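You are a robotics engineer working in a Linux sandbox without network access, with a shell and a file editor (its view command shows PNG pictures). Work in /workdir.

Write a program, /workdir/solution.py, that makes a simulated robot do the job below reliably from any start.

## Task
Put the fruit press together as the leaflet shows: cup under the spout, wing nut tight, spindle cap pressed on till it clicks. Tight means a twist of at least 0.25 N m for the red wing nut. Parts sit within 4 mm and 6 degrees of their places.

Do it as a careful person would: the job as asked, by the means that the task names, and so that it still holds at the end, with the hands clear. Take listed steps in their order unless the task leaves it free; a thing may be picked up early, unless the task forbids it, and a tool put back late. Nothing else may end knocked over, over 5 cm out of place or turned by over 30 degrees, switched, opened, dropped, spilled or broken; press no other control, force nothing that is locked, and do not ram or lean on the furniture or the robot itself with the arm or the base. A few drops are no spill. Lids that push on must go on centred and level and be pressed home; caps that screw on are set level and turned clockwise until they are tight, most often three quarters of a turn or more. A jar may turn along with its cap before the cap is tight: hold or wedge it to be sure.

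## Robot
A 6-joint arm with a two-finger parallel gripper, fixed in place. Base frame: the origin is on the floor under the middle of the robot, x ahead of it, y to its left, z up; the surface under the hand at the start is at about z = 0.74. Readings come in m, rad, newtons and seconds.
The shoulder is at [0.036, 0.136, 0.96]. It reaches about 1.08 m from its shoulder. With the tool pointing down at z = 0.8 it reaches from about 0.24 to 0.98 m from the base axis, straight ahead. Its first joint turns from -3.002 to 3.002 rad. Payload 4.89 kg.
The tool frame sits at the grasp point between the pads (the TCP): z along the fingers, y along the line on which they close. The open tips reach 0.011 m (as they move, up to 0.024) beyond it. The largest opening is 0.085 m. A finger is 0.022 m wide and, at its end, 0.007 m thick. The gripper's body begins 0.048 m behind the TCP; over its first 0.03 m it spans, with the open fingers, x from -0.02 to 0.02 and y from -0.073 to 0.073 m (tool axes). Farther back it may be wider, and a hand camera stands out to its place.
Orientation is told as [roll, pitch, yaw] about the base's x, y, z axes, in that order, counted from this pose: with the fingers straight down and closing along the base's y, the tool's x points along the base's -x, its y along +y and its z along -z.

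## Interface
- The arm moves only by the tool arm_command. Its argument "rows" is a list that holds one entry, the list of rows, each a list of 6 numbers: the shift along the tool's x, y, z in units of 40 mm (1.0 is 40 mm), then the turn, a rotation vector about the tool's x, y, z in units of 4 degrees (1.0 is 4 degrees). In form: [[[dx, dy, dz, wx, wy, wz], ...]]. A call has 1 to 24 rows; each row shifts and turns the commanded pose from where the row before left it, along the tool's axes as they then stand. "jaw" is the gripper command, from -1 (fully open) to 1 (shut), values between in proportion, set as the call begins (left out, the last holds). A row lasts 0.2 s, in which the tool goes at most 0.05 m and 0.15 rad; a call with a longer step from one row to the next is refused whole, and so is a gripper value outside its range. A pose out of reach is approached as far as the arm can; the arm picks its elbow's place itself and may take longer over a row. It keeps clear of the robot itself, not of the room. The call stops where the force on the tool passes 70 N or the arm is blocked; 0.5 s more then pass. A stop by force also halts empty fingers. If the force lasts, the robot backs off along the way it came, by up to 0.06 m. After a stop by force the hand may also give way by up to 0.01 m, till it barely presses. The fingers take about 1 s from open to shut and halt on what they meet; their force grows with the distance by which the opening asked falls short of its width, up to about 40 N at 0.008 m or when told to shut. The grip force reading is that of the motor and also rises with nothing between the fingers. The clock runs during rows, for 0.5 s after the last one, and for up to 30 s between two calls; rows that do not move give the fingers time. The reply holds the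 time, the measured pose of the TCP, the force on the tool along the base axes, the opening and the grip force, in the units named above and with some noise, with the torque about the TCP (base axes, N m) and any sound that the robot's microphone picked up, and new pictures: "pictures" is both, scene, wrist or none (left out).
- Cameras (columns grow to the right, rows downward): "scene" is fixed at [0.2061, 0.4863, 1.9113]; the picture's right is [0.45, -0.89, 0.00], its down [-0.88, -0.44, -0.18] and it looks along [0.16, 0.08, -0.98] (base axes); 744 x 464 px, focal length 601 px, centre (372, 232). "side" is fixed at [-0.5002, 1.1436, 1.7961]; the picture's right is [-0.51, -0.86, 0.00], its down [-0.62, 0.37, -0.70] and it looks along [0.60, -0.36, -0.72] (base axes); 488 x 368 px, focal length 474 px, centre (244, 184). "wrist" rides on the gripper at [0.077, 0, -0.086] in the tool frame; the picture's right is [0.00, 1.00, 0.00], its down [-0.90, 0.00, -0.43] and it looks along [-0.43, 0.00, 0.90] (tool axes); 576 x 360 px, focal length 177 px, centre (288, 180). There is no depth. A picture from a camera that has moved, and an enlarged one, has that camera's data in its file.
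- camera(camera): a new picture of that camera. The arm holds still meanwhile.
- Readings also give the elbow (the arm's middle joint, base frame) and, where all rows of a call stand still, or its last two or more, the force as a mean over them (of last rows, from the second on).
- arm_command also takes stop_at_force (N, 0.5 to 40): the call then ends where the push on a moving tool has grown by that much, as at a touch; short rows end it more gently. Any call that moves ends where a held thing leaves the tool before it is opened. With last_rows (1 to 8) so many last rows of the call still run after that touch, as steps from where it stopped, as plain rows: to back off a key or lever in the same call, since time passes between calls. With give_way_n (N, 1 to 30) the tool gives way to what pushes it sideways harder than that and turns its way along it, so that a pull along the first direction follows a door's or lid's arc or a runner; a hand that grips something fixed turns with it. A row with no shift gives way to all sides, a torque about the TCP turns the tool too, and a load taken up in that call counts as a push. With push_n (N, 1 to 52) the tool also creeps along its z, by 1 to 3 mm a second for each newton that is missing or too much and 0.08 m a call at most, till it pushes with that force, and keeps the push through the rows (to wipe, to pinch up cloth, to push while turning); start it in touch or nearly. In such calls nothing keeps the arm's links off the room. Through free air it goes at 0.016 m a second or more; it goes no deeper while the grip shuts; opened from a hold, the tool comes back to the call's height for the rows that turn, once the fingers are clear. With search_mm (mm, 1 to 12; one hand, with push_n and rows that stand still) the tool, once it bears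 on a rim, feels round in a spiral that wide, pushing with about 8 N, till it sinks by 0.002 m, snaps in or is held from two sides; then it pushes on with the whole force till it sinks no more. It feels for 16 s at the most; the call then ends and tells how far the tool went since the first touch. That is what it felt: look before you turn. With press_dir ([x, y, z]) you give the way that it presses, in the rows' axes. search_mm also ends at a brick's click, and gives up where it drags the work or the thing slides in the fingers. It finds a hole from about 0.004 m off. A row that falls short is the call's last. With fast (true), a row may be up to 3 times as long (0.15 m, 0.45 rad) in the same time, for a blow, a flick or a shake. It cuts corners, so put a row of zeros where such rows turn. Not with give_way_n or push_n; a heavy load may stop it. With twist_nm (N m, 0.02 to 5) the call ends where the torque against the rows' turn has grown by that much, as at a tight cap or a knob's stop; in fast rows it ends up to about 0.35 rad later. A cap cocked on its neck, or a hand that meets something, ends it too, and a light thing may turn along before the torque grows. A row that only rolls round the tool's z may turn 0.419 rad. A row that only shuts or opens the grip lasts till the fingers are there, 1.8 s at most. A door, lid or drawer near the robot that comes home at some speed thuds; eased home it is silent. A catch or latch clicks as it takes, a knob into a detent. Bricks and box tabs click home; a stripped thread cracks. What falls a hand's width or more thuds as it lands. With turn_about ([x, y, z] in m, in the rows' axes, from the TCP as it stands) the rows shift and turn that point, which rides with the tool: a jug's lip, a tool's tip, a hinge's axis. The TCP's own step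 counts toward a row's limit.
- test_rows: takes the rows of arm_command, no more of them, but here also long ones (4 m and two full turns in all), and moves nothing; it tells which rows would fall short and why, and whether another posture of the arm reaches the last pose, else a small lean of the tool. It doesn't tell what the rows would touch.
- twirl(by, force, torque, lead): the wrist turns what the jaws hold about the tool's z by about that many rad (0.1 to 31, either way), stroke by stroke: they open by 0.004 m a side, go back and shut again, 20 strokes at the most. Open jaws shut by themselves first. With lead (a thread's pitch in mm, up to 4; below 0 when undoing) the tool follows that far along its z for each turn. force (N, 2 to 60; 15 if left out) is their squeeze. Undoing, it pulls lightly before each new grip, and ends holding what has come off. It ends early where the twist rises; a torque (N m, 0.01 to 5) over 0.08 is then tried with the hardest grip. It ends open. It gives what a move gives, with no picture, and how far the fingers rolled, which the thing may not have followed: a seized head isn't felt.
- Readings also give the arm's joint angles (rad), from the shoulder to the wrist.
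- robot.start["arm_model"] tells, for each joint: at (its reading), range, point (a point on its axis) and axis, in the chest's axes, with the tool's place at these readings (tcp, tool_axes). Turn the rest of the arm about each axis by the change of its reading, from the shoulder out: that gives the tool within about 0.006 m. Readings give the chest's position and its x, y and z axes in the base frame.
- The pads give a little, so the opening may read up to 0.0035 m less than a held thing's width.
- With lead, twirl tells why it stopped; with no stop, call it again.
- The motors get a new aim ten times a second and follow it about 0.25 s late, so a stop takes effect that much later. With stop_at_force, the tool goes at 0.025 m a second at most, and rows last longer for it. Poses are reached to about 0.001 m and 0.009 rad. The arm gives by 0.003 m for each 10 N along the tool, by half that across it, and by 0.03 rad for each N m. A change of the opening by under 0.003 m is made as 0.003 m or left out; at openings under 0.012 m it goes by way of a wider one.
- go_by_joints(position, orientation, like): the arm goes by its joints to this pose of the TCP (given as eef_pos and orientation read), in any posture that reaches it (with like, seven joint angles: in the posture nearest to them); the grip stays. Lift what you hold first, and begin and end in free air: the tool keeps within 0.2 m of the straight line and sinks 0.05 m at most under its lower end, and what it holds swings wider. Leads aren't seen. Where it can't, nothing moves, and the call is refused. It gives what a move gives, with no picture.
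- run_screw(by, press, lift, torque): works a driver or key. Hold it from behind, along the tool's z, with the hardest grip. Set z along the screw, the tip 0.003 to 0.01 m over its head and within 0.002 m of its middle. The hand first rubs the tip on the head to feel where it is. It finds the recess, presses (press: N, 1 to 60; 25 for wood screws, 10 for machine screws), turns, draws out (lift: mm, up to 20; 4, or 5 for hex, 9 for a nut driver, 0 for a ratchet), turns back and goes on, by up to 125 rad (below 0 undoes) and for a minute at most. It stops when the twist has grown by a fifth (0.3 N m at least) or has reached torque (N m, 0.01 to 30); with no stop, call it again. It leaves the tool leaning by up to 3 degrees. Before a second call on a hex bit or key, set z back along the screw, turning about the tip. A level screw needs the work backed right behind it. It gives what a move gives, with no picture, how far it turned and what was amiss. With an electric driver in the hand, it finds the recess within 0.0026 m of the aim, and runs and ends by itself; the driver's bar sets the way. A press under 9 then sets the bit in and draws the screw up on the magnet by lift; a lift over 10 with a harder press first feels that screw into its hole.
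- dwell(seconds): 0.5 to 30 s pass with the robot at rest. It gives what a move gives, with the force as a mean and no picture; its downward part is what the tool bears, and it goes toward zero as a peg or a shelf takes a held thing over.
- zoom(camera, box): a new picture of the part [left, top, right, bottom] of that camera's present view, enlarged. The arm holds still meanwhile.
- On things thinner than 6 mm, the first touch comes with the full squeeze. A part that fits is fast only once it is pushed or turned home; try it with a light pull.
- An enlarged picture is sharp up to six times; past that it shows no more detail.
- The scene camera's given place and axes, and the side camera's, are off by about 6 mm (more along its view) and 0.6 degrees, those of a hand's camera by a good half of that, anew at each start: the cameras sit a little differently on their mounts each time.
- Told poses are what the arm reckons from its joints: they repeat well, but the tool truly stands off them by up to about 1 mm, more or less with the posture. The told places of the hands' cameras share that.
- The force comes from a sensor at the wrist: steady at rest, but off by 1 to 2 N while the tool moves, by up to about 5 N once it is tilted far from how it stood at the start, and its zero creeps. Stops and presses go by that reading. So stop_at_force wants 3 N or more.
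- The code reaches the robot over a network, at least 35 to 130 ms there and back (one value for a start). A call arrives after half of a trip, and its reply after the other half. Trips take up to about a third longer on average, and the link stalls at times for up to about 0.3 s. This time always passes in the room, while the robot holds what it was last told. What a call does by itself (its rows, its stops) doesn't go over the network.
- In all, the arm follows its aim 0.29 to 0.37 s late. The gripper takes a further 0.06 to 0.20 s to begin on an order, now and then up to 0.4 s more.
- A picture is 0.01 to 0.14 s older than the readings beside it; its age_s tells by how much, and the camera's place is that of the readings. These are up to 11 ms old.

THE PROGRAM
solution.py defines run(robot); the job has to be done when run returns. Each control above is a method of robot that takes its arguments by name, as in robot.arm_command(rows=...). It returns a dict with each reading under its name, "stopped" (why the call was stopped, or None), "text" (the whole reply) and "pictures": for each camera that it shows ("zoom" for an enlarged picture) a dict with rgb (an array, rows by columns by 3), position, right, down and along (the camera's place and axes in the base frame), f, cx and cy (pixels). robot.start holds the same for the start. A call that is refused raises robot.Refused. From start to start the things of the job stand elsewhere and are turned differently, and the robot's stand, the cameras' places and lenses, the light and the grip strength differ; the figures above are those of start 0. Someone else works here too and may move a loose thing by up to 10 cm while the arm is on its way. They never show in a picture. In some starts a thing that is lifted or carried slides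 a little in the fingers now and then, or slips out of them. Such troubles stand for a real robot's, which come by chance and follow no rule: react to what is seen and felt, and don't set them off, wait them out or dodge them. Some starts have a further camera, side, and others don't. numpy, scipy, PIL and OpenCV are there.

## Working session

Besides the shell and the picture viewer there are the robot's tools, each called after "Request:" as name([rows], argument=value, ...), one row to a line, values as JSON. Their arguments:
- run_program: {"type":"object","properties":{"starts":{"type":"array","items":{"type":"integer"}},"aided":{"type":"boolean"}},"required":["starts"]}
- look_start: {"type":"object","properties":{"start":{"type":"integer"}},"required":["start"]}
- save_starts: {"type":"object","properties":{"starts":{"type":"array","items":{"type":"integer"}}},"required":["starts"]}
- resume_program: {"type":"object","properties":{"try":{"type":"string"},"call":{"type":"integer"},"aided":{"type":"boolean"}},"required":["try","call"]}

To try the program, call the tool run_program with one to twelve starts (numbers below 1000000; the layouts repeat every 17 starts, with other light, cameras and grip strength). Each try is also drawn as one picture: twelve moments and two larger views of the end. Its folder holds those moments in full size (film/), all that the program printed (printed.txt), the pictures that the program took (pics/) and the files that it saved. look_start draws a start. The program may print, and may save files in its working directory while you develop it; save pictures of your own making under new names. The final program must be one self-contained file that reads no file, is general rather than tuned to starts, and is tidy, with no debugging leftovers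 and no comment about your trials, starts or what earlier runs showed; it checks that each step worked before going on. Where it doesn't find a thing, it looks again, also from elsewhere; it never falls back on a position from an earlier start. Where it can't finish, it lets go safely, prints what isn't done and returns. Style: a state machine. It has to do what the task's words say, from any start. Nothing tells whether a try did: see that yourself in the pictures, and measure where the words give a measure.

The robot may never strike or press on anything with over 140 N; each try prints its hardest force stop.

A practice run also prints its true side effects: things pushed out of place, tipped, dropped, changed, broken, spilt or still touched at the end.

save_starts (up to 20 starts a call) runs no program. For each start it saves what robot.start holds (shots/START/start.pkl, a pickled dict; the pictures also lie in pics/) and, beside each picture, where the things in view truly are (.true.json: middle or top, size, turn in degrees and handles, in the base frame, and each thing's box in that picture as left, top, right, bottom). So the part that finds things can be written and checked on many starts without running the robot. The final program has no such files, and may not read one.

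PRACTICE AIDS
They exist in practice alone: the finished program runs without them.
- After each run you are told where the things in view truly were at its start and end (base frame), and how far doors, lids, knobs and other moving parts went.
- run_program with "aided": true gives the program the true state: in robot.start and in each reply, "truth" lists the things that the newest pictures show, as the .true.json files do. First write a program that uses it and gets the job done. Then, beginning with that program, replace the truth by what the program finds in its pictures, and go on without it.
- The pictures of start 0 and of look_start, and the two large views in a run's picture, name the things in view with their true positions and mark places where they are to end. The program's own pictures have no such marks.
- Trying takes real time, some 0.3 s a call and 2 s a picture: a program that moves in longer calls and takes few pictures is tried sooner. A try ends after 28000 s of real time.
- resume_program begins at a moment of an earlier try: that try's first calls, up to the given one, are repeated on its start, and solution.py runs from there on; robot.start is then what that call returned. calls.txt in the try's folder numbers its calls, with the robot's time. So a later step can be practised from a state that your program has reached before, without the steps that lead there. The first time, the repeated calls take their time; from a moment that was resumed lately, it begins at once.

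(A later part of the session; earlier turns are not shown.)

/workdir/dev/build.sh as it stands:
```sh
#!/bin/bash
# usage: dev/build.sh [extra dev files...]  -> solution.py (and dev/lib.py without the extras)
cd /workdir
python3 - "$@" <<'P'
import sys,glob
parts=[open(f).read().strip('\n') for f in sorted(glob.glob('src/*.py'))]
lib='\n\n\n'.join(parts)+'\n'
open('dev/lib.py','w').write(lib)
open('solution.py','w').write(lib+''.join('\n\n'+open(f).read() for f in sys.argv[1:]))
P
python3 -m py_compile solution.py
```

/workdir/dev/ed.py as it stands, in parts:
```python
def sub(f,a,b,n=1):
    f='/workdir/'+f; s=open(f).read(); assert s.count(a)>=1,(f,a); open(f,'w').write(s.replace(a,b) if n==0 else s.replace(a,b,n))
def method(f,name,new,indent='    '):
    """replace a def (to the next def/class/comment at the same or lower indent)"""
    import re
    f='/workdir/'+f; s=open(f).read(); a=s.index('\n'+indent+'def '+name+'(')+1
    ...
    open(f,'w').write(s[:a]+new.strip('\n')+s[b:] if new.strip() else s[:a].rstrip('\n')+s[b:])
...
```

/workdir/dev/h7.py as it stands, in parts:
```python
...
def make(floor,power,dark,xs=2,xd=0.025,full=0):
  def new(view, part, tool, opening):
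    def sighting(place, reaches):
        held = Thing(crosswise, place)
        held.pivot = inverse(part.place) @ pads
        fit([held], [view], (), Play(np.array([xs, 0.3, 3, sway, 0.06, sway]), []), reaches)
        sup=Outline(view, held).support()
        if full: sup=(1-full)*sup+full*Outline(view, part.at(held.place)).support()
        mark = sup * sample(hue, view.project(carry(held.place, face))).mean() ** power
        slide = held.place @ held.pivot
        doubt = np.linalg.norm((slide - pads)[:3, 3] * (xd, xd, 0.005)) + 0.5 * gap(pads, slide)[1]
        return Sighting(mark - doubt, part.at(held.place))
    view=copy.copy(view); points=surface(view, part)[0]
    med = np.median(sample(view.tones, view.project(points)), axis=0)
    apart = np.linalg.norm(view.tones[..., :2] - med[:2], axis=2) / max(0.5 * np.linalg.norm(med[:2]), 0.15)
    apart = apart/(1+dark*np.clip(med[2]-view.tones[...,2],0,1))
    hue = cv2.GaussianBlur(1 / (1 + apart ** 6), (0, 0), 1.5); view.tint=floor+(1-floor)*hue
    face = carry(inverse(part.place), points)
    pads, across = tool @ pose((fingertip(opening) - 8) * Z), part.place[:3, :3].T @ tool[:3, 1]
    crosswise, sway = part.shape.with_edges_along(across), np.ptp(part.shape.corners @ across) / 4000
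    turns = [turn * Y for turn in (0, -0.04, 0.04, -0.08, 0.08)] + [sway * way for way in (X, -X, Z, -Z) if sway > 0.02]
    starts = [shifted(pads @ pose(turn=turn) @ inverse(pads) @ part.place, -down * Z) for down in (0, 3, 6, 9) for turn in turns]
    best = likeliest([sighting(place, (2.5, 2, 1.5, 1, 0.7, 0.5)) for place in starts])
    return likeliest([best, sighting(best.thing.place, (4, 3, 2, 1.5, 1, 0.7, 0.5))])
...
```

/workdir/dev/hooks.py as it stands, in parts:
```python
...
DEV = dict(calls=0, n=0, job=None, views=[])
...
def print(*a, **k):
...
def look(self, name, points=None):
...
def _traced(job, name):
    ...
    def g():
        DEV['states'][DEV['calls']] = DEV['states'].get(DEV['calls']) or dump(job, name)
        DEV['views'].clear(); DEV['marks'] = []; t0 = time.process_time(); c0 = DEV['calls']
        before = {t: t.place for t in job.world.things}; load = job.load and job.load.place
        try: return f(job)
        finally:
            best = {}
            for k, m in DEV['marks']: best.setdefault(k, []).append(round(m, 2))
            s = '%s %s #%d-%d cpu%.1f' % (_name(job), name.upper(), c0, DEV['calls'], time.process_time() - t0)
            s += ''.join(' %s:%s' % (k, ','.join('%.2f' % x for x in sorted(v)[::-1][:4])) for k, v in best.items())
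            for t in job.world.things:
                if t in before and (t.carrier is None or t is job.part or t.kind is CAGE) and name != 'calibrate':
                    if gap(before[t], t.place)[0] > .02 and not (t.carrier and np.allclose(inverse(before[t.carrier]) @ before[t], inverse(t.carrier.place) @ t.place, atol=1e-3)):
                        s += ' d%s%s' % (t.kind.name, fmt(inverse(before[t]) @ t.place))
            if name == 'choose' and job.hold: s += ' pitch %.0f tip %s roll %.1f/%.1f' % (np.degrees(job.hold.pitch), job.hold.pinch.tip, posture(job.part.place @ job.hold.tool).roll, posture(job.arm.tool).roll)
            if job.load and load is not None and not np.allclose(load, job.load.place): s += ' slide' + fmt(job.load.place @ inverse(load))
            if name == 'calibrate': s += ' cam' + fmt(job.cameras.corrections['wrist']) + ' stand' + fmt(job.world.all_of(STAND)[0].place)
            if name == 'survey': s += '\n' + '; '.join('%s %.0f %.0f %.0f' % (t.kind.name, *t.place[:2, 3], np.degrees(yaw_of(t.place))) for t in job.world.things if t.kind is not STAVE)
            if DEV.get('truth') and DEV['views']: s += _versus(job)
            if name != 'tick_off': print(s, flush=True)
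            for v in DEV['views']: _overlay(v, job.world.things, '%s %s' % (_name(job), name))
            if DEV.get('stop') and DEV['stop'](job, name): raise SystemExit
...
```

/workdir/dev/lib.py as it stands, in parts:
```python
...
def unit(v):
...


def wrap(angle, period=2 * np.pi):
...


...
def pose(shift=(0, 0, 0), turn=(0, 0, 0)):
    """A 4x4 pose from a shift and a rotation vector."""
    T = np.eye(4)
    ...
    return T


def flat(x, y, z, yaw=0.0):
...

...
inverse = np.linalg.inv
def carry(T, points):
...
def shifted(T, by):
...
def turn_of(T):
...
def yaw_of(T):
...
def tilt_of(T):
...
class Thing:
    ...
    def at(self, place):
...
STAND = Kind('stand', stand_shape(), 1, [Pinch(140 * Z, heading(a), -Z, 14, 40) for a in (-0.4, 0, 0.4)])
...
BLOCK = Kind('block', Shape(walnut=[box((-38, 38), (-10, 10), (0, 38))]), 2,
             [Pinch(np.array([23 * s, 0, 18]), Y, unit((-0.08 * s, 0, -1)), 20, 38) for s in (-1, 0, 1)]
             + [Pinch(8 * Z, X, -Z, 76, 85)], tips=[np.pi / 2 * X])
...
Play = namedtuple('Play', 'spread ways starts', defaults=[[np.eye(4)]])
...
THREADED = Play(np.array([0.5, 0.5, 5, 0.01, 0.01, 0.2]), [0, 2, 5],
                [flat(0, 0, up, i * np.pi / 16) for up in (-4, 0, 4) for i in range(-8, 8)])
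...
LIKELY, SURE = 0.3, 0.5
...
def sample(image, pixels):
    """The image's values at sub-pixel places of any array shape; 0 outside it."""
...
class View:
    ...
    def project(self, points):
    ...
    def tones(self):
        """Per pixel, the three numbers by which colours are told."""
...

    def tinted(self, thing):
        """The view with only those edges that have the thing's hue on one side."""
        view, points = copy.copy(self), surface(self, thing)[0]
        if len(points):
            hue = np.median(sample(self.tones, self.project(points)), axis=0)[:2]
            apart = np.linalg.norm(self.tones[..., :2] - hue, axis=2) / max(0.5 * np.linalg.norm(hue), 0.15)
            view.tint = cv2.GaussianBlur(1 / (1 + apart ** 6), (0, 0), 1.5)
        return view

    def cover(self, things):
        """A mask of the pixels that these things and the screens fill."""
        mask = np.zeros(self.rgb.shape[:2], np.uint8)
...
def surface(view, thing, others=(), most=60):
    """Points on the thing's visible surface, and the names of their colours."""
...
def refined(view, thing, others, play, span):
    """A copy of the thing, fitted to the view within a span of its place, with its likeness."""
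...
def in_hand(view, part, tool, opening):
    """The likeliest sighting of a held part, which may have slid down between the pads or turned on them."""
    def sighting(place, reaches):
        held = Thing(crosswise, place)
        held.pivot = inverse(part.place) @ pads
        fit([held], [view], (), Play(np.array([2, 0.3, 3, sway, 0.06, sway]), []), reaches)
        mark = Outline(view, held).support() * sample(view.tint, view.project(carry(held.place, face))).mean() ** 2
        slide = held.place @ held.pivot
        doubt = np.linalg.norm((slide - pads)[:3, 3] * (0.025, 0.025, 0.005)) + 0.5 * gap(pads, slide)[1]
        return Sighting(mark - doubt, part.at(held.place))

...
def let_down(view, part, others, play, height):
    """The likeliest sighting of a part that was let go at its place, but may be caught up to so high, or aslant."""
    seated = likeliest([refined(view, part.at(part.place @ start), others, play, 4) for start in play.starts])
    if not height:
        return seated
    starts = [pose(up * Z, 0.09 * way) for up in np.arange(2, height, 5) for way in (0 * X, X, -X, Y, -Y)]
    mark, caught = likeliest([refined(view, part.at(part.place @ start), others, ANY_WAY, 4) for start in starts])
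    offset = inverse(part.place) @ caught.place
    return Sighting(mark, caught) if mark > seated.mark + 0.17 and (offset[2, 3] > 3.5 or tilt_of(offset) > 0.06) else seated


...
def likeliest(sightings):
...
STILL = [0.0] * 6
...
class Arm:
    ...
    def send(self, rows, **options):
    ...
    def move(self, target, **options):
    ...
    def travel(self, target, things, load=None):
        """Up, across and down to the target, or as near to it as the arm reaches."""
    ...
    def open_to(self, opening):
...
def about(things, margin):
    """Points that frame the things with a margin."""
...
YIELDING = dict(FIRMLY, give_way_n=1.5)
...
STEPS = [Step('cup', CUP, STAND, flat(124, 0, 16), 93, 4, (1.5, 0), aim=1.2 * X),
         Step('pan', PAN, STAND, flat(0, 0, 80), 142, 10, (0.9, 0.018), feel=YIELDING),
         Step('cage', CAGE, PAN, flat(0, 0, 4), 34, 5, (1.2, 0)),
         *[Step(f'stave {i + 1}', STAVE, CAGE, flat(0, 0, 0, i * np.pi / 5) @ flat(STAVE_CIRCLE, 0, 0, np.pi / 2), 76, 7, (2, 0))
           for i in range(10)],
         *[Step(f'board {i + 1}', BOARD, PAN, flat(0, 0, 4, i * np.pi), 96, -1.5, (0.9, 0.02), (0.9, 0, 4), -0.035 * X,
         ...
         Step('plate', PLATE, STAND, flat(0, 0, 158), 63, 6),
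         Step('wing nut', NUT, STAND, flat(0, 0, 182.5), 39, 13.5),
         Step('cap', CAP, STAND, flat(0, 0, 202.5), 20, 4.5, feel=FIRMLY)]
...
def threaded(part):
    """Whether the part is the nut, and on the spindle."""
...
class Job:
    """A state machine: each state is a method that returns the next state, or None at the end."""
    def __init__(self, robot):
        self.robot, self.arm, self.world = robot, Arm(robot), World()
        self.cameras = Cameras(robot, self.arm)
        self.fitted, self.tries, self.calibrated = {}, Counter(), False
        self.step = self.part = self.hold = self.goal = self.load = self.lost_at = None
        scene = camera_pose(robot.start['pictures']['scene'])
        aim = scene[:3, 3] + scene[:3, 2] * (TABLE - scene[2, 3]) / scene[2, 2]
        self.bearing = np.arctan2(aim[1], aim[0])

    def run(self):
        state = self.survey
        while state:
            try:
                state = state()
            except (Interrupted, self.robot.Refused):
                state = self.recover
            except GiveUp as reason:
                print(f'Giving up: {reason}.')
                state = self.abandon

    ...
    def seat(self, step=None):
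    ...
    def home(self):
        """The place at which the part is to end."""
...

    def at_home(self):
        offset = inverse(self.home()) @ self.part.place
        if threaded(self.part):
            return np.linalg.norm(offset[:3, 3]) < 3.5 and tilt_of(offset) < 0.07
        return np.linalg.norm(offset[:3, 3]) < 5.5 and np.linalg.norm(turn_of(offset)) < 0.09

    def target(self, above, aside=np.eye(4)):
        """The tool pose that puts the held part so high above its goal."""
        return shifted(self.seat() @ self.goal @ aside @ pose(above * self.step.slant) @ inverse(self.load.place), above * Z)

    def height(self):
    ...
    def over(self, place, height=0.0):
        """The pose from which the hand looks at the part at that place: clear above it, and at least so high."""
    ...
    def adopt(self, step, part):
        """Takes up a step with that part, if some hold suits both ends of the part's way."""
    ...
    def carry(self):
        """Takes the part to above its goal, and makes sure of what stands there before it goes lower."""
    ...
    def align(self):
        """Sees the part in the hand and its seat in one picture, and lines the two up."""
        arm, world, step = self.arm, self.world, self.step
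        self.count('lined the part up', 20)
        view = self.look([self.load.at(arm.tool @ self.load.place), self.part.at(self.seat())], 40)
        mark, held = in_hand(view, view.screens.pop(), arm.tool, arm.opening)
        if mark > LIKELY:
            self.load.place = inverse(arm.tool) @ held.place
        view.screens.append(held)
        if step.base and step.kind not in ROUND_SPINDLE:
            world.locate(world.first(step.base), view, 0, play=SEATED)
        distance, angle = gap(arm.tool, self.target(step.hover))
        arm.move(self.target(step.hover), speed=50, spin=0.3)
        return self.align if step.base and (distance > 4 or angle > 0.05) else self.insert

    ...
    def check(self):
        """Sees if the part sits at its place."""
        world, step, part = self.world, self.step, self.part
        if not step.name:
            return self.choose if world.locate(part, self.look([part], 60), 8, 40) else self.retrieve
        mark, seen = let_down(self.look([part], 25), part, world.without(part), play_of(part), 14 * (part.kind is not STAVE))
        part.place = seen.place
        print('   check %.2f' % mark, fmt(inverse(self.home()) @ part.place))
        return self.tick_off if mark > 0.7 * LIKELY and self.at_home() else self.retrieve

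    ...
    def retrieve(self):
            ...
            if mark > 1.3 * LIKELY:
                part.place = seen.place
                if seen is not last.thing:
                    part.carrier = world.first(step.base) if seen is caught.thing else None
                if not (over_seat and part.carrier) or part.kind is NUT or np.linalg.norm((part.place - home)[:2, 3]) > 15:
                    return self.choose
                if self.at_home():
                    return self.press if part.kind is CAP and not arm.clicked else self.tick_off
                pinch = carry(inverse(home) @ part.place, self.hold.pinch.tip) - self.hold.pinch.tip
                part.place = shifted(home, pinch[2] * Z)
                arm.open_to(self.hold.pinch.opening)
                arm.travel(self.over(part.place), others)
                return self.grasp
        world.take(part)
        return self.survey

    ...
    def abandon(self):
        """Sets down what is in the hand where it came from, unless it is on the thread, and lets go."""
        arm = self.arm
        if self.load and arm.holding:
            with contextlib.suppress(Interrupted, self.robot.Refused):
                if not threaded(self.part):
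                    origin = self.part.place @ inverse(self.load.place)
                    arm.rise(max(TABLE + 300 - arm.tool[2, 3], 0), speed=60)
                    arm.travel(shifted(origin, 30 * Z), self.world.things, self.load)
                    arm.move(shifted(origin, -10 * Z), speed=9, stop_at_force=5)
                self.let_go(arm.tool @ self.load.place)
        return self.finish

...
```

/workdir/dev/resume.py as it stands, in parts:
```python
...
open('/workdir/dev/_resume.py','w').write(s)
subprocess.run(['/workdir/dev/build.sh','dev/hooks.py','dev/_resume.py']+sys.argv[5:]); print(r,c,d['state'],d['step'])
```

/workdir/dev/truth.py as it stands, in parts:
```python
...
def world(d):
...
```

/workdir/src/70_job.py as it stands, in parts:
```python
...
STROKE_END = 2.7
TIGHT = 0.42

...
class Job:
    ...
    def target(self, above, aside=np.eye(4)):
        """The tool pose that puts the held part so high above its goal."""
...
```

```bash
cd /workdir/dev && cat > _e.py <<'E'
from ed import *
method(V,'tinted','''
    def tinted(self, thing):
        """The view with only those edges that have the thing's hue on one side. In shade a hue may stray farther."""
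        view, points = copy.copy(self), surface(self, thing)[0]
        if len(points):
            tone = np.median(sample(self.tones, self.project(points)), axis=0)
            leeway = max(0.5 * np.linalg.norm(tone[:2]), 0.15) * (1 + np.clip(tone[2] - self.tones[..., 2], 0, 1))
            apart = np.linalg.norm(self.tones[..., :2] - tone[:2], axis=2) / leeway
            view.tint = cv2.GaussianBlur(1 / (1 + apart ** 6), (0, 0), 1.5)
        return view
''')
sub(V,"Play(np.array([2, 0.3, 3, sway, 0.06, sway]), []), reaches)","Play(np.array([creep, 0.3, 3, sway, 0.06, sway]), []), reaches)")
sub(V,"""    turns = [turn * Y for turn in (0, -0.04""","""    creep = 0.6 if part.kind is BLOCK else 2
    turns = [turn * Y for turn in (0, -0.04""")
sub(V,"""    seated = likeliest([refined(view, part.at(part.place @ start), others, play, 4) for start in play.starts])
""","""    seated = likeliest([refined(view, part, others, play, 0)]
                       + [refined(view, part.at(part.place @ start), others, play, 4) for start in play.starts])
""")
sub(M,"unit((-0.08 * s, 0, -1)), 20, 38)","unit((-0.08 * s, 0, -1)), 20, 28)")
sub(J,"flat(0, 0, 182.5), 39, 13.5)","flat(0, 0, 182.5), 39, 13.5, feel=YIELDING)")
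sub(J,"""        view = self.look([self.load.at(arm.tool @ self.load.place), self.part.at(self.seat())], 40)
        mark, held = in_hand(view, view.screens.pop(), arm.tool, arm.opening)
        if mark > LIKELY:
            self.load.place = inverse(arm.tool) @ held.place
        view.screens.append(held)
""","""        view = self.look([self.load.at(arm.tool @ self.load.place), self.part.at(self.seat())], 40)
        view.screens.pop()
        mark, held = in_hand(view, self.part.at(arm.tool @ inverse(self.hold.tool)), arm.tool, arm.opening)
        if mark > LIKELY:
            self.load.place = inverse(arm.tool) @ held.place
        view.screens.append(held)
""")
method(J,'at_home','''
    def at_home(self):
        """Whether the part is seen at its place. A block alone is free to lie off it, along its groove."""
        offset = inverse(self.home()) @ self.part.place
        if threaded(self.part):
            return np.linalg.norm(offset[:3, 3]) < 4 and tilt_of(offset) < 0.07
        if self.part.kind is BLOCK and abs(offset[0, 3]) > 2.5:
            return False
        return np.linalg.norm(offset[:3, 3]) < 5.5 and np.linalg.norm(turn_of(offset)) < 0.09
''')
sub(J,"mark > 0.7 * LIKELY and self.at_home()","mark > LIKELY / 2 and self.at_home()")
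sub(J,"""                pinch = carry(inverse(home) @ part.place, self.hold.pinch.tip) - self.hold.pinch.tip
                part.place = shifted(home, pinch[2] * Z)
""","""                if part.kind is not BLOCK:
                    pinch = carry(inverse(home) @ part.place, self.hold.pinch.tip) - self.hold.pinch.tip
                    part.place = shifted(home, pinch[2] * Z)
""")
sub(J,"except (Interrupted, self.robot.Refused):\n                state","except self.mishaps:\n                state")
sub(J,"contextlib.suppress(Interrupted, self.robot.Refused)","contextlib.suppress(*self.mishaps)",0)
sub(J,"""        self.fitted, self.tries,""","""        self.mishaps = Interrupted, robot.Refused, ValueError, IndexError
        self.fitted, self.tries,""")
sub(J,"""unless it is on the thread, and lets go.""","""unless it stands firm already, and lets go.""")
sub(J,"                if not threaded(self.part):\n","                if not (threaded(self.part) or self.part.kind is STAND):\n")
sub('dev/hooks.py',"        try: return f(job)\n","        try: return f(job)\n        except (ValueError, IndexError): print('!' + traceback.format_exc()[-500:]); raise\n")
E
python3 _e.py && cd .. && dev/build.sh dev/hooks.py && cat dev/x_nut.py; sed -n '/TIGHTEN/,+3p' runs/024_start110/log.txt | cut -c1-200; grep -n "twist_nm=0.[2-9]" runs/024*/log.txt | cut -c1-220
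```

```text
def _tighten(self):
    arm = self.arm
    for goal in (0.4, 0.4, 0.4, 0.3, 0.3, 0.3):
        arm.twist(0.7, 0.2, twist_nm=goal)
        print('   tq', arm.torque, posture(arm.tool).roll, self.height())
        if abs(arm.torque[2]) > 1.2 or posture(arm.tool).roll > 2.2: break
    self.load.place = flat(0, 0, 0, -0.55) @ self.load.place
    return self.release
def _press(self):
    arm = self.arm
    for force in 6, 10:
        arm.send([STILL] * 12, push_n=force)
        print('   short %.1f' % self.height())
    arm.tool = arm.measured
    self.let_go(self.seat() @ self.goal)
    v = self.look([self.part], 25)
    arm.rise(15)
    arm.open_to(0)
    top = self.seat() @ flat(0, 0, 15)
    tool = frame(top[:3, 3] + (fingertip(0)) * Z, unit(arm.tool[:3, 1] * (1, 1, 0)), -Z)
    arm.move(shifted(tool, 20 * Z), speed=50)
    v = self.look([self.part], 25)
    arm.move(shifted(tool, -5 * Z), speed=9, stop_at_force=3.5)
    print('   top %.1f' % (arm.measured[2, 3] - tool[2, 3]))
    for force in 8, 12, 16, 20, 25, 30, 35, 40, 45, 52:
        arm.send([STILL] * 6, push_n=force)
        print('   top %.1f' % (arm.measured[2, 3] - tool[2, 3]), [k for k in arm.reply if k not in KNOWN])
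    arm.tool = arm.measured
    arm.rise(25, speed=40)
    arm.open_to(42)
    self.look([self.part], 25)
    raise SystemExit
Job.tighten, Job.press = _tighten, _press
def _check(self, f=Job.check):
    self.look([self.part], 25); self.fitted[self.step.name] = self.part; self.tries.clear(); return self.choose
Job.check = _check
wing nut TIGHTEN #580-584 cpu0.1
   check 0.58 [-0.3 0.4 -2.6 | 0.0 1.7 -62.8]
wing nut CHECK #584-585 cpu7.0 wing nut:0.58,0.48,0.46,0.43 dwing nut[-0.5 1.2 -2.0 | 0.1 0.2 31.3] Tstand(0.6 1.6 0.4 -0 t0) Tcage(-1.3 0.1 0.4 0 t0)
cap CHOOSE #585-585 cpu0.2 pitch -0 tip [0. 0. 2.] roll -0.0/1.2
runs/024_start110/log.txt:523:   #581 t1200.4 twist_nm=0.67 z209.8 F [-0.2, 0.3, 0.1] M [0.09, -0.06, 0.13] w32.4/33N 
runs/024_start110/log.txt:524:   #582 t1202.8 twist_nm=0.29 z209.9 F [-0.8, 1.0, -0.1] M [0.0, -0.07, -0.08] w31.6/30N stopped in row 9: the torque grew by the amount asked; the commanded pose is now the measured one STO
runs/024_start111/log.txt:546:   #614 t1314.7 twist_nm=0.64 z208.9 F [1.4, 1.3, 0.3] M [-0.12, 0.22, -0.08] w31.7/44N stopped in row 11: the torque grew by the amount asked; the commanded pose is now the measured one STO
runs/024_start112/log.txt:523:   #588 t1254.4 twist_nm=0.59 z210.4 F [1.7, 4.0, 0.0] M [0.11, 0.09, -0.02] w31.6/22N 
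runs/024_start112/log.txt:524:   #589 t1257.3 twist_nm=0.44 z210.2 F [0.3, 0.4, 0.6] M [0.08, 0.05, 0.06] w31.9/22N stopped in row 7: the torque grew by the amount asked; the commanded pose is now the measured one STOP
runs/024_start113/log.txt:519:   #584 t1211.1 twist_nm=0.62 z209.6 F [0.6, 0.1, 1.1] M [-0.03, 0.12, -0.07] w31.5/29N stopped in row 13: the torque grew by the amount asked; the commanded pose is now the measured one STO
runs/024_start114/log.txt:514:   #568 t1233.2 twist_nm=0.67 z209.2 F [-0.8, -0.3, 1.6] M [0.09, -0.11, 0.2] w32.4/30N 
runs/024_start114/log.txt:515:   #569 t1235.9 twist_nm=0.22 z209.2 F [-1.2, -1.2, 2.0] M [0.19, -0.18, -0.08] w31.5/30N stopped in row 11: the torque grew by the amount asked; the commanded pose is now the measured one S
runs/024_start115/log.txt:495:   #558 t1237.8 twist_nm=0.65 z209.1 F [0.3, -0.5, 0.4] M [0.04, -0.06, 0.04] w32.0/30N 
runs/024_start115/log.txt:496:   #559 t1239.9 twist_nm=0.38 z209.1 F [0.9, -0.8, 0.2] M [0.08, -0.01, -0.1] w31.6/30N stopped in row 7: the torque grew by the amount asked; the commanded pose is now the measured one STOP
runs/024_start116/log.txt:575:   #657 t1403.0 twist_nm=0.73 z211.4 F [-1.4, 1.3, 0.1] M [0.04, -0.06, 0.04] w32.0/32N 
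runs/024_start116/log.txt:576:   #658 t1405.0 twist_nm=0.38 z211.5 F [-0.8, -0.4, -0.3] M [0.06, -0.14, -0.09] w31.5/32N stopped in row 7: the torque grew by the amount asked; the commanded pose is now the measured one S
runs/024_start117/log.txt:498:   #560 t1246.8 twist_nm=0.60 z210.4 F [-0.2, 1.1, 0.4] M [0.04, -0.16, 0.02] w31.6/42N stopped in row 11: the torque grew by the amount asked; the commanded pose is now the measured one STO
```

```bash
cd /workdir && cat > dev/x_brk.py <<'E'
def _choose(self):
    self.adopt(STEPS[-2], self.fitted['wing nut']); self.arm.open_to(self.hold.pinch.opening)
    self.arm.travel(self.over(self.part.place), self.world.things)
    return self.aim
def _nut_yaw(self):
    v = self.cameras.look('wrist', about([self.load.at(self.arm.tool @ self.load.place)], 30)); v.screens = v.screens[:1]
    t = self.load.at(self.arm.measured @ self.load.place)
    m, s = likeliest([refined(v, t.at(t.place @ flat(0, 0, 0, a)), self.world.things, THREADED, 2) for a in np.arange(-0.7, 0.71, 0.1)])
    return '%.1f(%.2f)' % (np.degrees(wrap(yaw_of(s.place), np.pi)), m)
def _screw(self):
    arm = self.arm; out = []
    t0 = arm.torque[2]; print('!start', t0, _nut_yaw(self))
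    for sign, n, limit in ((1, 24, 0.6), (-1, 40, 9)):
        out = []
        for i in range(n):
            arm.send([[0, 0, 0, 0, 0, sign * 0.25]] * 2 + [STILL] * 2); arm.tool = arm.measured
            out.append('%.1f:%.2f' % (np.degrees(yaw_of(arm.measured @ pose(turn=np.pi * Y))), arm.torque[2]) + (' N' + _nut_yaw(self) if i % 4 == 3 else ''))
            if arm.torque[2] > limit: break
        print('!' + ' '.join(out), _nut_yaw(self))
    raise SystemExit
Job.choose, Job.screw = _choose, _screw
E
grep -n "cap CHOOSE" runs/024_start112/log.txt; python3 dev/resume.py 024_start112 592 choose "" dev/x_brk.py; grep -n "^59[0-4]" runs/024_start112/calls.txt | cut -c1-150; sed -n 590,594p runs/024_start112/calls.txt | cut -c1-150
```

```text
5:~cap CHOOSE #15-15 cpu0.5 pitch -15 tip [0. 0. 2.] roll -1.1/2.3
529:cap CHOOSE #592-592 cpu0.1 pitch -0 tip [0. 0. 2.] roll 0.1/1.3
552:cap CHOOSE #619-619 cpu0.0 pitch -0 tip [0. 0. 2.] roll 0.4/0.4
/workdir/runs/024_start112 592 tick_off wing nut
590:590 1258.7 s arm_command
591:591 1260.9 s arm_command
592:592 1261.0 s zoom
593:593 1267.9 s arm_command
594:594 1271.2 s arm_command
590 1258.7 s arm_command
591 1260.9 s arm_command
592 1261.0 s zoom
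593 1267.9 s arm_command
594 1271.2 s arm_command
```

```bash
cd /workdir && cat >> dev/x_brk.py <<'E'
_c2 = Job.choose
def _choose2(self):
    self.fitted['wing nut'] = self.part; self.tries.clear(); return _c2(self)
Job.choose = _choose2
E
python3 dev/resume.py 024_start112 592 choose "" dev/x_brk.py
```

```text
/workdir/runs/024_start112 592 tick_off wing nut
```

Request:
resume_program(try="024_start112", call=592, aided=true)

```text
start 112: the program ran to its end; ended at 1395 s after 85 calls; force stops 0; side effects: press nut is still touched; picture: runs/025_start112/film.png
truly, at the start (base frame, m): press stand middle [0.416, 0.694, 0.845], turned 123.0 degrees; blue juice cup middle [0.352, 0.443, 0.766], turned 99.0 degrees; white juice pan middle [0.258, 0.949, 0.751], turned -141.0 degrees; hoop cage middle [0.093, 0.803, 0.773], turned -145.0 degrees; stave middle [0.555, 0.596, 0.792], turned -37.0 degrees; stave middle [0.591, 0.569, 0.792], turned -37.0 degrees; stave middle [0.627, 0.542, 0.792], turned -37.0 degrees; stave middle [0.663, 0.515, 0.792], turned -37.0 degrees; stave middle [0.7, 0.488, 0.792], turned -37.0 degrees; stave middle [0.584, 0.634, 0.792], turned -37.0 degrees; stave middle [0.62, 0.607, 0.792], turned -37.0 degrees; stave middle [0.656, 0.581, 0.792], turned -37.0 degrees; stave middle [0.692, 0.554, 0.792], turned -37.0 degrees; stave middle [0.728, 0.527, 0.792], turned -37.0 degrees; half-round pressing board middle [0.574, 0.469, 0.761], turned -51.0 degrees; pressing block middle [0.651, 0.276, 0.759], turned -174.0 degrees
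truly, at the end (base frame, m): press stand middle [0.416, 0.694, 0.845], turned 123.0 degrees; blue juice cup middle [0.486, 0.738, 0.782], turned 101.0 degrees; white juice pan middle [0.396, 0.681, 0.831], turned 124.0 degrees; hoop cage middle [0.38, 0.672, 0.857], turned -167.0 degrees; stave middle [0.405, 0.729, 0.868], turned -23.0 degrees; stave middle [0.434, 0.704, 0.868], turned 121.0 degrees; stave middle [0.366, 0.733, 0.868], turned 13.0 degrees; stave middle [0.442, 0.666, 0.868], turned 85.0 degrees; stave middle [0.334, 0.713, 0.868], turned 49.0 degrees; stave middle [0.427, 0.631, 0.868], turned 49.0 degrees; stave middle [0.318, 0.678, 0.868], turned 85.0 degrees; stave middle [0.394, 0.612, 0.868], turned 13.0 degrees; stave middle [0.327, 0.64, 0.868], turned 121.0 degrees; stave middle [0.356, 0.615, 0.868], turned -24.0 degrees; half-round pressing board middle [0.404, 0.688, 0.845], turned -57.0 degrees; pressing block middle [0.368, 0.689, 0.879], turned 122.0 degrees
!start 0.04 11.4(0.61)
!10.2:0.29 8.6:0.28 6.6:0.26 4.5:0.24 N11.2(0.70) 2.2:0.20 0.4:0.22 -1.6:0.20 -3.8:0.15 N10.4(0.68) -5.9:0.14 -7.8:0.12 -9.8:0.08 -12.0:0.07 N10.1(0.68) -14.1:0.02 -16.2:-0.02 -17.9:0.10 -19.6:0.28 N9.7(0.68) -21.3:0.31 -23.4:0.45 -25.1:0.46 -27.3:0.56 N6.8(0.69) -29.1:0.63 5.0(0.69)
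!-28.0:0.06 -26.0:0.05 -24.2:0.01 -22.6:-0.22 N5.1(0.63) -20.8:-0.25 -18.5:-0.26 -16.3:-0.21 -14.5:-0.20 N6.5(0.72) -12.3:-0.17 -10.4:-0.16 -8.5:-0.16 -6.5:-0.13 N7.6(0.68) -4.4:-0.14 -2.5:-0.11 -0.2:-0.08 2.0:0.04 N8.2(0.69) 3.5:-0.04 6.0:0.03 7.7:0.06 9.5:-0.15 N7.7(0.60) 11.5:-0.28 13.3:-0.26 15.2:-0.28 17.2:-0.22 N9.3(0.66) 19.5:-0.22 21.4:-0.20 23.7:-0.17 25.5:-0.13 N10.4(0.71) 27.5:-0.12 29.5:-0.12 31.7:-0.09 33.9:-0.07 N11.0(0.73) 35.8:-0.07 37.7:0.02 39.8:0.03 41.6:-0.08 N10.8(0.67) 43.2:-0.26 45.3:-0.19 47.5:-0.22 49.5:-0.20 N17.5(0.68) 17.8(0.66)
fitted 19 rss 340
```

```bash
cd /workdir && sed -i 's/^TIGHT = 0.42/TIGHT = 0.45/' src/70_job.py && cat > dev/x_blk.py <<'E'
_ins = Job.insert
def _insert(self):
    if self.step.kind is BLOCK and self.step.name and self.step.name not in DEV.setdefault('biased', []):
        DEV['biased'].append(self.step.name); self.load.place = self.load.place @ pose(4 * X * (-1) ** len(DEV['biased']))
        self.arm.move(self.target(self.step.hover), speed=50)
    return _ins(self)
Job.insert = _insert
E
dev/build.sh dev/hooks.py dev/x_blk.py && python3 -c "import solution"
```

```text
(no output)
```

Request:
run_program(starts=[118,119,120,121,122,123,124,125], aided=true)

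```text
start 118: the program ran to its end; ended at 1345 s after 627 calls; force stops 0; side effects: none; picture: runs/026_start118/film.png
truly, at the start (base frame, m): press stand middle [0.494, 0.693, 0.845], turned 118.0 degrees; blue juice cup middle [0.491, 0.425, 0.766], turned 68.0 degrees; white juice pan middle [0.285, 0.941, 0.751], turned 33.0 degrees; hoop cage middle [0.114, 0.809, 0.773], turned -112.0 degrees; stave middle [0.643, 0.566, 0.792], turned -30.0 degrees; stave middle [0.682, 0.544, 0.792], turned -30.0 degrees; stave middle [0.721, 0.521, 0.792], turned -30.0 degrees; stave middle [0.76, 0.499, 0.792], turned -30.0 degrees; stave middle [0.799, 0.476, 0.792], turned -30.0 degrees; stave middle [0.667, 0.608, 0.792], turned -30.0 degrees; stave middle [0.706, 0.585, 0.792], turned -30.0 degrees; stave middle [0.745, 0.563, 0.792], turned -30.0 degrees; stave middle [0.784, 0.54, 0.792], turned -30.0 degrees; stave middle [0.823, 0.518, 0.792], turned -30.0 degrees; half-round pressing board middle [0.579, 0.529, 0.761], turned -44.0 degrees; pressing block middle [0.646, 0.276, 0.759], turned 3.0 degrees
truly, at the end (base frame, m): press stand middle [0.494, 0.693, 0.845], turned 118.0 degrees; blue juice cup middle [0.568, 0.732, 0.782], turned 67.0 degrees; white juice pan middle [0.474, 0.683, 0.831], turned 118.0 degrees; hoop cage middle [0.459, 0.675, 0.857], turned -134.0 degrees; stave middle [0.486, 0.73, 0.868], turned -26.0 degrees; stave middle [0.513, 0.704, 0.868], turned 118.0 degrees; stave middle [0.447, 0.736, 0.868], turned 10.0 degrees; stave middle [0.413, 0.718, 0.868], turned 46.0 degrees; stave middle [0.397, 0.683, 0.868], turned 82.0 degrees; stave middle [0.52, 0.666, 0.868], turned 81.0 degrees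; stave middle [0.503, 0.632, 0.868], turned 46.0 degrees; stave middle [0.469, 0.614, 0.868], turned 10.0 degrees; stave middle [0.404, 0.646, 0.868], turned 118.0 degrees; stave middle [0.431, 0.62, 0.868], turned -26.0 degrees; half-round pressing board middle [0.484, 0.687, 0.845], turned -62.0 degrees; pressing block middle [0.448, 0.69, 0.879], turned -62.0 degrees
The press is put together.
!cup 1.7/-0/0 pan 1.3/0/0 cage 2.7/-0/0 board 2.4/-0/0 block 1.1/-0/0 staves(10) 2.8/1/0
fitted 20 rss 356

start 119: the program ran to its end; ended at 1318 s after 638 calls; force stops 0; side effects: none; picture: runs/026_start119/film.png
truly, at the start (base frame, m): press stand middle [0.317, 0.685, 0.845], turned 45.0 degrees; blue juice cup middle [0.327, 0.474, 0.766], turned -43.0 degrees; white juice pan middle [0.188, 0.947, 0.751], turned -48.0 degrees; hoop cage middle [0.018, 0.813, 0.773], turned 111.0 degrees; stave middle [0.573, 0.613, 0.792], turned -65.0 degrees; stave middle [0.592, 0.573, 0.792], turned -65.0 degrees; stave middle [0.612, 0.532, 0.792], turned -65.0 degrees; stave middle [0.631, 0.491, 0.792], turned -65.0 degrees; stave middle [0.65, 0.45, 0.792], turned -65.0 degrees; stave middle [0.617, 0.634, 0.792], turned -65.0 degrees; stave middle [0.636, 0.593, 0.792], turned -65.0 degrees; stave middle [0.655, 0.552, 0.792], turned -65.0 degrees; stave middle [0.674, 0.512, 0.792], turned -65.0 degrees; stave middle [0.693, 0.471, 0.792], turned -65.0 degrees; half-round pressing board middle [0.423, 0.458, 0.761], turned 40.0 degrees; pressing block middle [0.676, 0.231, 0.759], turned 55.0 degrees
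truly, at the end (base frame, m): press stand middle [0.317, 0.685, 0.845], turned 45.0 degrees; blue juice cup middle [0.376, 0.627, 0.782], turned 32.0 degrees; white juice pan middle [0.301, 0.702, 0.831], turned 45.0 degrees; hoop cage middle [0.288, 0.716, 0.857], turned 118.0 degrees; stave middle [0.332, 0.673, 0.868], turned -135.0 degrees; stave middle [0.244, 0.759, 0.868], turned -135.0 degrees; stave middle [0.343, 0.745, 0.868], turned -63.0 degrees; stave middle [0.278, 0.777, 0.868], turned -171.0 degrees; stave middle [0.316, 0.771, 0.868], turned 153.0 degrees; stave middle [0.26, 0.661, 0.868], turned 153.0 degrees; stave middle [0.298, 0.655, 0.868], turned -171.0 degrees; stave middle [0.233, 0.688, 0.868], turned -62.0 degrees; stave middle [0.226, 0.725, 0.868], turned -99.0 degrees; stave middle [0.349, 0.707, 0.868], turned -99.0 degrees; half-round pressing board middle [0.308, 0.695, 0.845], turned -135.0 degrees; pressing block middle [0.303, 0.728, 0.879], turned -135.0 degrees
The press is put together.
!cup 1.0/-0/0 pan 0.7/0/0 cage 1.5/1/0 board 0.9/0/0 block 1.8/0/0 staves(10) 2.3/1/0
fitted 20 rss 354

start 120: the program ran to its end; ended at 599 s after 223 calls; force stops 0; side effects: none; picture: runs/026_start120/film.png
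truly, at the start (base frame, m): press stand middle [0.364, 0.713, 0.845], turned 142.0 degrees; blue juice cup middle [0.391, 0.452, 0.766], turned -176.0 degrees; white juice pan middle [0.181, 0.973, 0.751], turned -166.0 degrees; hoop cage middle [-0.041, 0.833, 0.773], turned 71.0 degrees; stave middle [0.546, 0.634, 0.792], turned -54.0 degrees; stave middle [0.572, 0.597, 0.792], turned -54.0 degrees; stave middle [0.599, 0.561, 0.792], turned -54.0 degrees; stave middle [0.625, 0.524, 0.792], turned -54.0 degrees; stave middle [0.651, 0.487, 0.792], turned -54.0 degrees; stave middle [0.585, 0.662, 0.792], turned -54.0 degrees; stave middle [0.612, 0.625, 0.792], turned -54.0 degrees; stave middle [0.638, 0.589, 0.792], turned -54.0 degrees; stave middle [0.664, 0.552, 0.792], turned -54.0 degrees; stave middle [0.69, 0.515, 0.792], turned -54.0 degrees; half-round pressing board middle [0.486, 0.499, 0.761], turned -40.0 degrees; pressing block middle [0.477, 0.318, 0.759], turned -127.0 degrees
truly, at the end (base frame, m): press stand middle [0.406, 0.776, 0.845], turned 147.0 degrees; blue juice cup middle [0.391, 0.452, 0.766], turned -176.0 degrees; white juice pan middle [0.181, 0.973, 0.751], turned -166.0 degrees; hoop cage middle [-0.041, 0.833, 0.773], turned 71.0 degrees; stave middle [0.546, 0.634, 0.792], turned -54.0 degrees; stave middle [0.572, 0.597, 0.792], turned -54.0 degrees; stave middle [0.599, 0.561, 0.792], turned -54.0 degrees; stave middle [0.625, 0.524, 0.792], turned -54.0 degrees; stave middle [0.651, 0.487, 0.792], turned -54.0 degrees; stave middle [0.585, 0.662, 0.792], turned -54.0 degrees; stave middle [0.612, 0.625, 0.792], turned -54.0 degrees; stave middle [0.638, 0.589, 0.792], turned -54.0 degrees; stave middle [0.664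, 0.552, 0.792], turned -54.0 degrees; stave middle [0.69, 0.515, 0.792], turned -54.0 degrees; half-round pressing board middle [0.494, 0.525, 0.761], turned -42.0 degrees; pressing block middle [0.477, 0.318, 0.759], turned -127.0 degrees
Giving up: carried the part too often.
Not fitted: cup, pan, cage, stave 1, stave 2, stave 3, stave 4, stave 5, stave 6, stave 7, stave 8, stave 9, stave 10, board 1, board 2, block 1, block 2, plate, wing nut, cap.
!cup 397.6/-0/0 pan 302.3/47/0 cage 442.1/-4/0 board 267.4/-9/0 block 435.9/86/0 staves(10) 330.2/87/0
fitted 0 rss 351

start 121: the program ran to its end; ended at 1415 s after 635 calls; force stops 0; side effects: none; picture: runs/026_start121/film.png
truly, at the start (base frame, m): press stand middle [0.422, 0.617, 0.845], turned 45.0 degrees; blue juice cup middle [0.344, 0.511, 0.766], turned 158.0 degrees; white juice pan middle [0.332, 0.842, 0.751], turned 140.0 degrees; hoop cage middle [0.046, 0.807, 0.773], turned -77.0 degrees; stave middle [0.619, 0.531, 0.792], turned -51.0 degrees; stave middle [0.648, 0.496, 0.792], turned -51.0 degrees; stave middle [0.676, 0.462, 0.792], turned -51.0 degrees; stave middle [0.705, 0.427, 0.792], turned -51.0 degrees; stave middle [0.733, 0.392, 0.792], turned -51.0 degrees; stave middle [0.657, 0.562, 0.792], turned -51.0 degrees; stave middle [0.685, 0.527, 0.792], turned -51.0 degrees; stave middle [0.714, 0.492, 0.792], turned -51.0 degrees; stave middle [0.742, 0.457, 0.792], turned -51.0 degrees; stave middle [0.77, 0.422, 0.792], turned -51.0 degrees; half-round pressing board middle [0.602, 0.41, 0.761], turned -49.0 degrees; pressing block middle [0.582, 0.277, 0.759], turned 37.0 degrees
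truly, at the end (base frame, m): press stand middle [0.422, 0.617, 0.845], turned 45.0 degrees; blue juice cup middle [0.48, 0.558, 0.782], turned 49.0 degrees; white juice pan middle [0.407, 0.634, 0.831], turned 45.0 degrees; hoop cage middle [0.395, 0.647, 0.857], turned -63.0 degrees; stave middle [0.384, 0.709, 0.868], turned 9.0 degrees; stave middle [0.422, 0.703, 0.868], turned -27.0 degrees; stave middle [0.449, 0.676, 0.868], turned 117.0 degrees; stave middle [0.456, 0.638, 0.868], turned 81.0 degrees; stave middle [0.35, 0.691, 0.868], turned 45.0 degrees; stave middle [0.404, 0.586, 0.868], turned 9.0 degrees; stave middle [0.438, 0.604, 0.868], turned 45.0 degrees; stave middle [0.333, 0.657, 0.868], turned 81.0 degrees; stave middle [0.339, 0.619, 0.868], turned 117.0 degrees; stave middle [0.367, 0.592, 0.868], turned -27.0 degrees; half-round pressing board middle [0.413, 0.627, 0.845], turned -136.0 degrees; pressing block middle [0.407, 0.661, 0.879], turned 45.0 degrees
The press is put together.
!cup 1.0/-0/0 pan 1.7/0/0 cage 2.7/0/0 board 1.3/-1/0 block 0.6/0/0 staves(10) 2.9/0/0
fitted 20 rss 353

start 122: the program ran to its end; ended at 1351 s after 625 calls; force stops 0; side effects: none; picture: runs/026_start122/film.png
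truly, at the start (base frame, m): press stand middle [0.502, 0.671, 0.845], turned -86.0 degrees; blue juice cup middle [0.464, 0.444, 0.766], turned -51.0 degrees; white juice pan middle [0.29, 0.938, 0.751], turned -40.0 degrees; hoop cage middle [0.222, 0.714, 0.773], turned 138.0 degrees; stave middle [0.679, 0.58, 0.792], turned -47.0 degrees; stave middle [0.709, 0.547, 0.792], turned -47.0 degrees; stave middle [0.74, 0.514, 0.792], turned -47.0 degrees; stave middle [0.77, 0.481, 0.792], turned -47.0 degrees; stave middle [0.801, 0.448, 0.792], turned -47.0 degrees; stave middle [0.714, 0.612, 0.792], turned -47.0 degrees; stave middle [0.745, 0.579, 0.792], turned -47.0 degrees; stave middle [0.775, 0.546, 0.792], turned -47.0 degrees; stave middle [0.806, 0.513, 0.792], turned -47.0 degrees; stave middle [0.836, 0.48, 0.792], turned -47.0 degrees; half-round pressing board middle [0.623, 0.481, 0.761], turned -60.0 degrees; pressing block middle [0.671, 0.185, 0.759], turned -117.0 degrees
truly, at the end (base frame, m): press stand middle [0.482, 0.647, 0.845], turned -96.0 degrees; blue juice cup middle [0.399, 0.655, 0.782], turned -86.0 degrees; white juice pan middle [0.506, 0.644, 0.831], turned -96.0 degrees; hoop cage middle [0.523, 0.641, 0.857], turned 119.0 degrees; stave middle [0.55, 0.697, 0.868], turned -25.0 degrees; stave middle [0.578, 0.672, 0.868], turned 119.0 degrees; stave middle [0.512, 0.702, 0.868], turned 11.0 degrees; stave middle [0.585, 0.634, 0.868], turned 83.0 degrees; stave middle [0.478, 0.683, 0.868], turned 47.0 degrees; stave middle [0.569, 0.599, 0.868], turned 47.0 degrees; stave middle [0.462, 0.649, 0.868], turned 83.0 degrees; stave middle [0.536, 0.581, 0.868], turned 11.0 degrees; stave middle [0.469, 0.611, 0.868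], turned 119.0 degrees; stave middle [0.498, 0.585, 0.868], turned -25.0 degrees; half-round pressing board middle [0.497, 0.644, 0.845], turned 85.0 degrees; pressing block middle [0.53, 0.662, 0.879], turned -95.0 degrees
The press is put together.
!cup 1.6/0/0 pan 0.8/0/0 cage 1.8/-1/0 board 1.5/1/0 block 4.2/1/0 staves(10) 2.5/1/0
fitted 20 rss 354

start 123: the program ran to its end; ended at 1424 s after 658 calls; force stops 0; side effects: none; picture: runs/026_start123/film.png
truly, at the start (base frame, m): press stand middle [0.364, 0.528, 0.845], turned -43.0 degrees; blue juice cup middle [0.489, 0.326, 0.766], turned -140.0 degrees; white juice pan middle [0.257, 0.902, 0.751], turned 133.0 degrees; hoop cage middle [0.197, 0.665, 0.773], turned 26.0 degrees; stave middle [0.673, 0.527, 0.792], turned -51.0 degrees; stave middle [0.702, 0.492, 0.792], turned -51.0 degrees; stave middle [0.73, 0.457, 0.792], turned -51.0 degrees; stave middle [0.758, 0.422, 0.792], turned -51.0 degrees; stave middle [0.787, 0.387, 0.792], turned -51.0 degrees; stave middle [0.71, 0.557, 0.792], turned -51.0 degrees; stave middle [0.739, 0.522, 0.792], turned -51.0 degrees; stave middle [0.767, 0.487, 0.792], turned -51.0 degrees; stave middle [0.796, 0.453, 0.792], turned -51.0 degrees; stave middle [0.824, 0.418, 0.792], turned -51.0 degrees; half-round pressing board middle [0.598, 0.397, 0.761], turned -46.0 degrees; pressing block middle [0.692, 0.325, 0.759], turned -10.0 degrees
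truly, at the end (base frame, m): press stand middle [0.364, 0.527, 0.845], turned -43.0 degrees; blue juice cup middle [0.307, 0.467, 0.782], turned -123.0 degrees; white juice pan middle [0.381, 0.545, 0.831], turned -43.0 degrees; hoop cage middle [0.394, 0.559, 0.857], turned -8.0 degrees; stave middle [0.402, 0.621, 0.868], turned -7.0 degrees; stave middle [0.437, 0.604, 0.868], turned 137.0 degrees; stave middle [0.455, 0.57, 0.868], turned 100.0 degrees; stave middle [0.365, 0.614, 0.868], turned 29.0 degrees; stave middle [0.45, 0.532, 0.868], turned 65.0 degrees; stave middle [0.339, 0.586, 0.868], turned 65.0 degrees; stave middle [0.424, 0.505, 0.868], turned 28.0 degrees; stave middle [0.334, 0.548, 0.868], turned 100.0 degrees; stave middle [0.387, 0.498, 0.868], turned -8.0 degrees; stave middle [0.352, 0.514, 0.868], turned 137.0 degrees; half-round pressing board middle [0.375, 0.536, 0.845], turned 138.0 degrees; pressing block middle [0.408, 0.542, 0.879], turned -42.0 degrees
The press is put together.
!cup 1.1/-0/0 pan 1.3/0/0 cage 1.9/-1/0 board 1.4/1/0 block 2.2/1/0 staves(10) 3.3/1/0
fitted 20 rss 355

start 124: the program ran to its end; ended at 1491 s after 495 calls; force stops 0; side effects: none; picture: runs/026_start124/film.png
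truly, at the start (base frame, m): press stand middle [0.44, 0.716, 0.845], turned 146.0 degrees; blue juice cup middle [0.623, 0.34, 0.766], turned -85.0 degrees; white juice pan middle [0.341, 0.971, 0.751], turned -126.0 degrees; hoop cage middle [0.17, 0.84, 0.773], turned 74.0 degrees; stave middle [0.68, 0.595, 0.792], turned -45.0 degrees; stave middle [0.711, 0.563, 0.792], turned -45.0 degrees; stave middle [0.743, 0.531, 0.792], turned -45.0 degrees; stave middle [0.775, 0.499, 0.792], turned -45.0 degrees; stave middle [0.807, 0.467, 0.792], turned -45.0 degrees; stave middle [0.713, 0.629, 0.792], turned -45.0 degrees; stave middle [0.745, 0.597, 0.792], turned -45.0 degrees; stave middle [0.777, 0.565, 0.792], turned -45.0 degrees; stave middle [0.809, 0.533, 0.792], turned -45.0 degrees; stave middle [0.841, 0.501, 0.792], turned -45.0 degrees; half-round pressing board middle [0.858, 0.355, 0.761], turned 27.0 degrees; pressing block middle [0.877, 0.607, 0.759], turned -121.0 degrees
truly, at the end (base frame, m): press stand middle [0.44, 0.716, 0.845], turned 146.0 degrees; blue juice cup middle [0.487, 0.785, 0.782], turned -59.0 degrees; white juice pan middle [0.426, 0.696, 0.831], turned 146.0 degrees; hoop cage middle [0.413, 0.676, 0.891], turned 40.0 degrees; stave middle [0.445, 0.729, 0.868], turned -31.0 degrees; stave middle [0.408, 0.738, 0.868], turned 4.0 degrees; stave middle [0.47, 0.7, 0.868], turned 112.0 degrees; stave middle [0.372, 0.723, 0.868], turned 40.0 degrees; stave middle [0.472, 0.662, 0.868], turned 76.0 degrees; stave middle [0.352, 0.691, 0.868], turned 77.0 degrees; stave middle [0.453, 0.628, 0.868], turned 40.0 degrees; stave middle [0.355, 0.652, 0.868], turned 112.0 degrees; stave middle [0.417, 0.615, 0.868],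 turned 4.0 degrees; stave middle [0.38, 0.623, 0.868], turned -32.0 degrees; half-round pressing board middle [0.397, 0.655, 0.852], turned 144.0 degrees; pressing block middle [0.877, 0.607, 0.759], turned -121.0 degrees
Giving up: searched the table too often.
Not fitted: board 2, block 1, block 2, plate, wing nut, cap.
!cup 1.5/-0/0 pan 1.0/0/0 cage 34.6/2/0 board 4.8/-2/18 block 464.1/-87/0 staves(10) 9.5/3/2
fitted 14 rss 505

start 125: the program ran to its end; ended at 1383 s after 639 calls; force stops 0; side effects: none; picture: runs/026_start125/film.png
truly, at the start (base frame, m): press stand middle [0.476, 0.637, 0.845], turned 37.0 degrees; blue juice cup middle [0.397, 0.392, 0.766], turned -179.0 degrees; white juice pan middle [0.149, 0.958, 0.751], turned -165.0 degrees; hoop cage middle [0.053, 0.752, 0.773], turned -138.0 degrees; stave middle [0.561, 0.465, 0.792], turned -41.0 degrees; stave middle [0.595, 0.435, 0.792], turned -41.0 degrees; stave middle [0.629, 0.406, 0.792], turned -41.0 degrees; stave middle [0.662, 0.376, 0.792], turned -41.0 degrees; stave middle [0.696, 0.346, 0.792], turned -41.0 degrees; stave middle [0.593, 0.501, 0.792], turned -41.0 degrees; stave middle [0.627, 0.471, 0.792], turned -41.0 degrees; stave middle [0.66, 0.442, 0.792], turned -41.0 degrees; stave middle [0.694, 0.412, 0.792], turned -41.0 degrees; stave middle [0.728, 0.382, 0.792], turned -41.0 degrees; half-round pressing board middle [0.72, 0.487, 0.761], turned 128.0 degrees; pressing block middle [0.809, 0.339, 0.759], turned -56.0 degrees
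truly, at the end (base frame, m): press stand middle [0.406, 0.614, 0.845], turned 35.0 degrees; blue juice cup middle [0.455, 0.544, 0.782], turned -83.0 degrees; white juice pan middle [0.392, 0.633, 0.831], turned 36.0 degrees; hoop cage middle [0.381, 0.648, 0.857], turned -145.0 degrees; stave middle [0.419, 0.698, 0.868], turned -37.0 degrees; stave middle [0.382, 0.711, 0.868], turned -1.0 degrees; stave middle [0.44, 0.667, 0.868], turned 107.0 degrees; stave middle [0.346, 0.699, 0.868], turned 35.0 degrees; stave middle [0.44, 0.629, 0.868], turned 71.0 degrees; stave middle [0.322, 0.669, 0.868], turned 71.0 degrees; stave middle [0.417, 0.598, 0.868], turned 35.0 degrees; stave middle [0.322, 0.631, 0.868], turned 107.0 degrees; stave middle [0.38, 0.587, 0.868], turned -1.0 degrees; stave middle [0.344, 0.599, 0.868], turned -37.0 degrees; half-round pressing board middle [0.365, 0.672, 0.845], turned 35.0 degrees; pressing block middle [0.365, 0.636, 0.879], turned 35.0 degrees
The press is put together.
!cup 3.4/0/0 pan 0.9/1/0 cage 1.0/-0/0 board 1.1/0/0 block 1.1/0/0 staves(10) 1.4/0/0
fitted 20 rss 352
```

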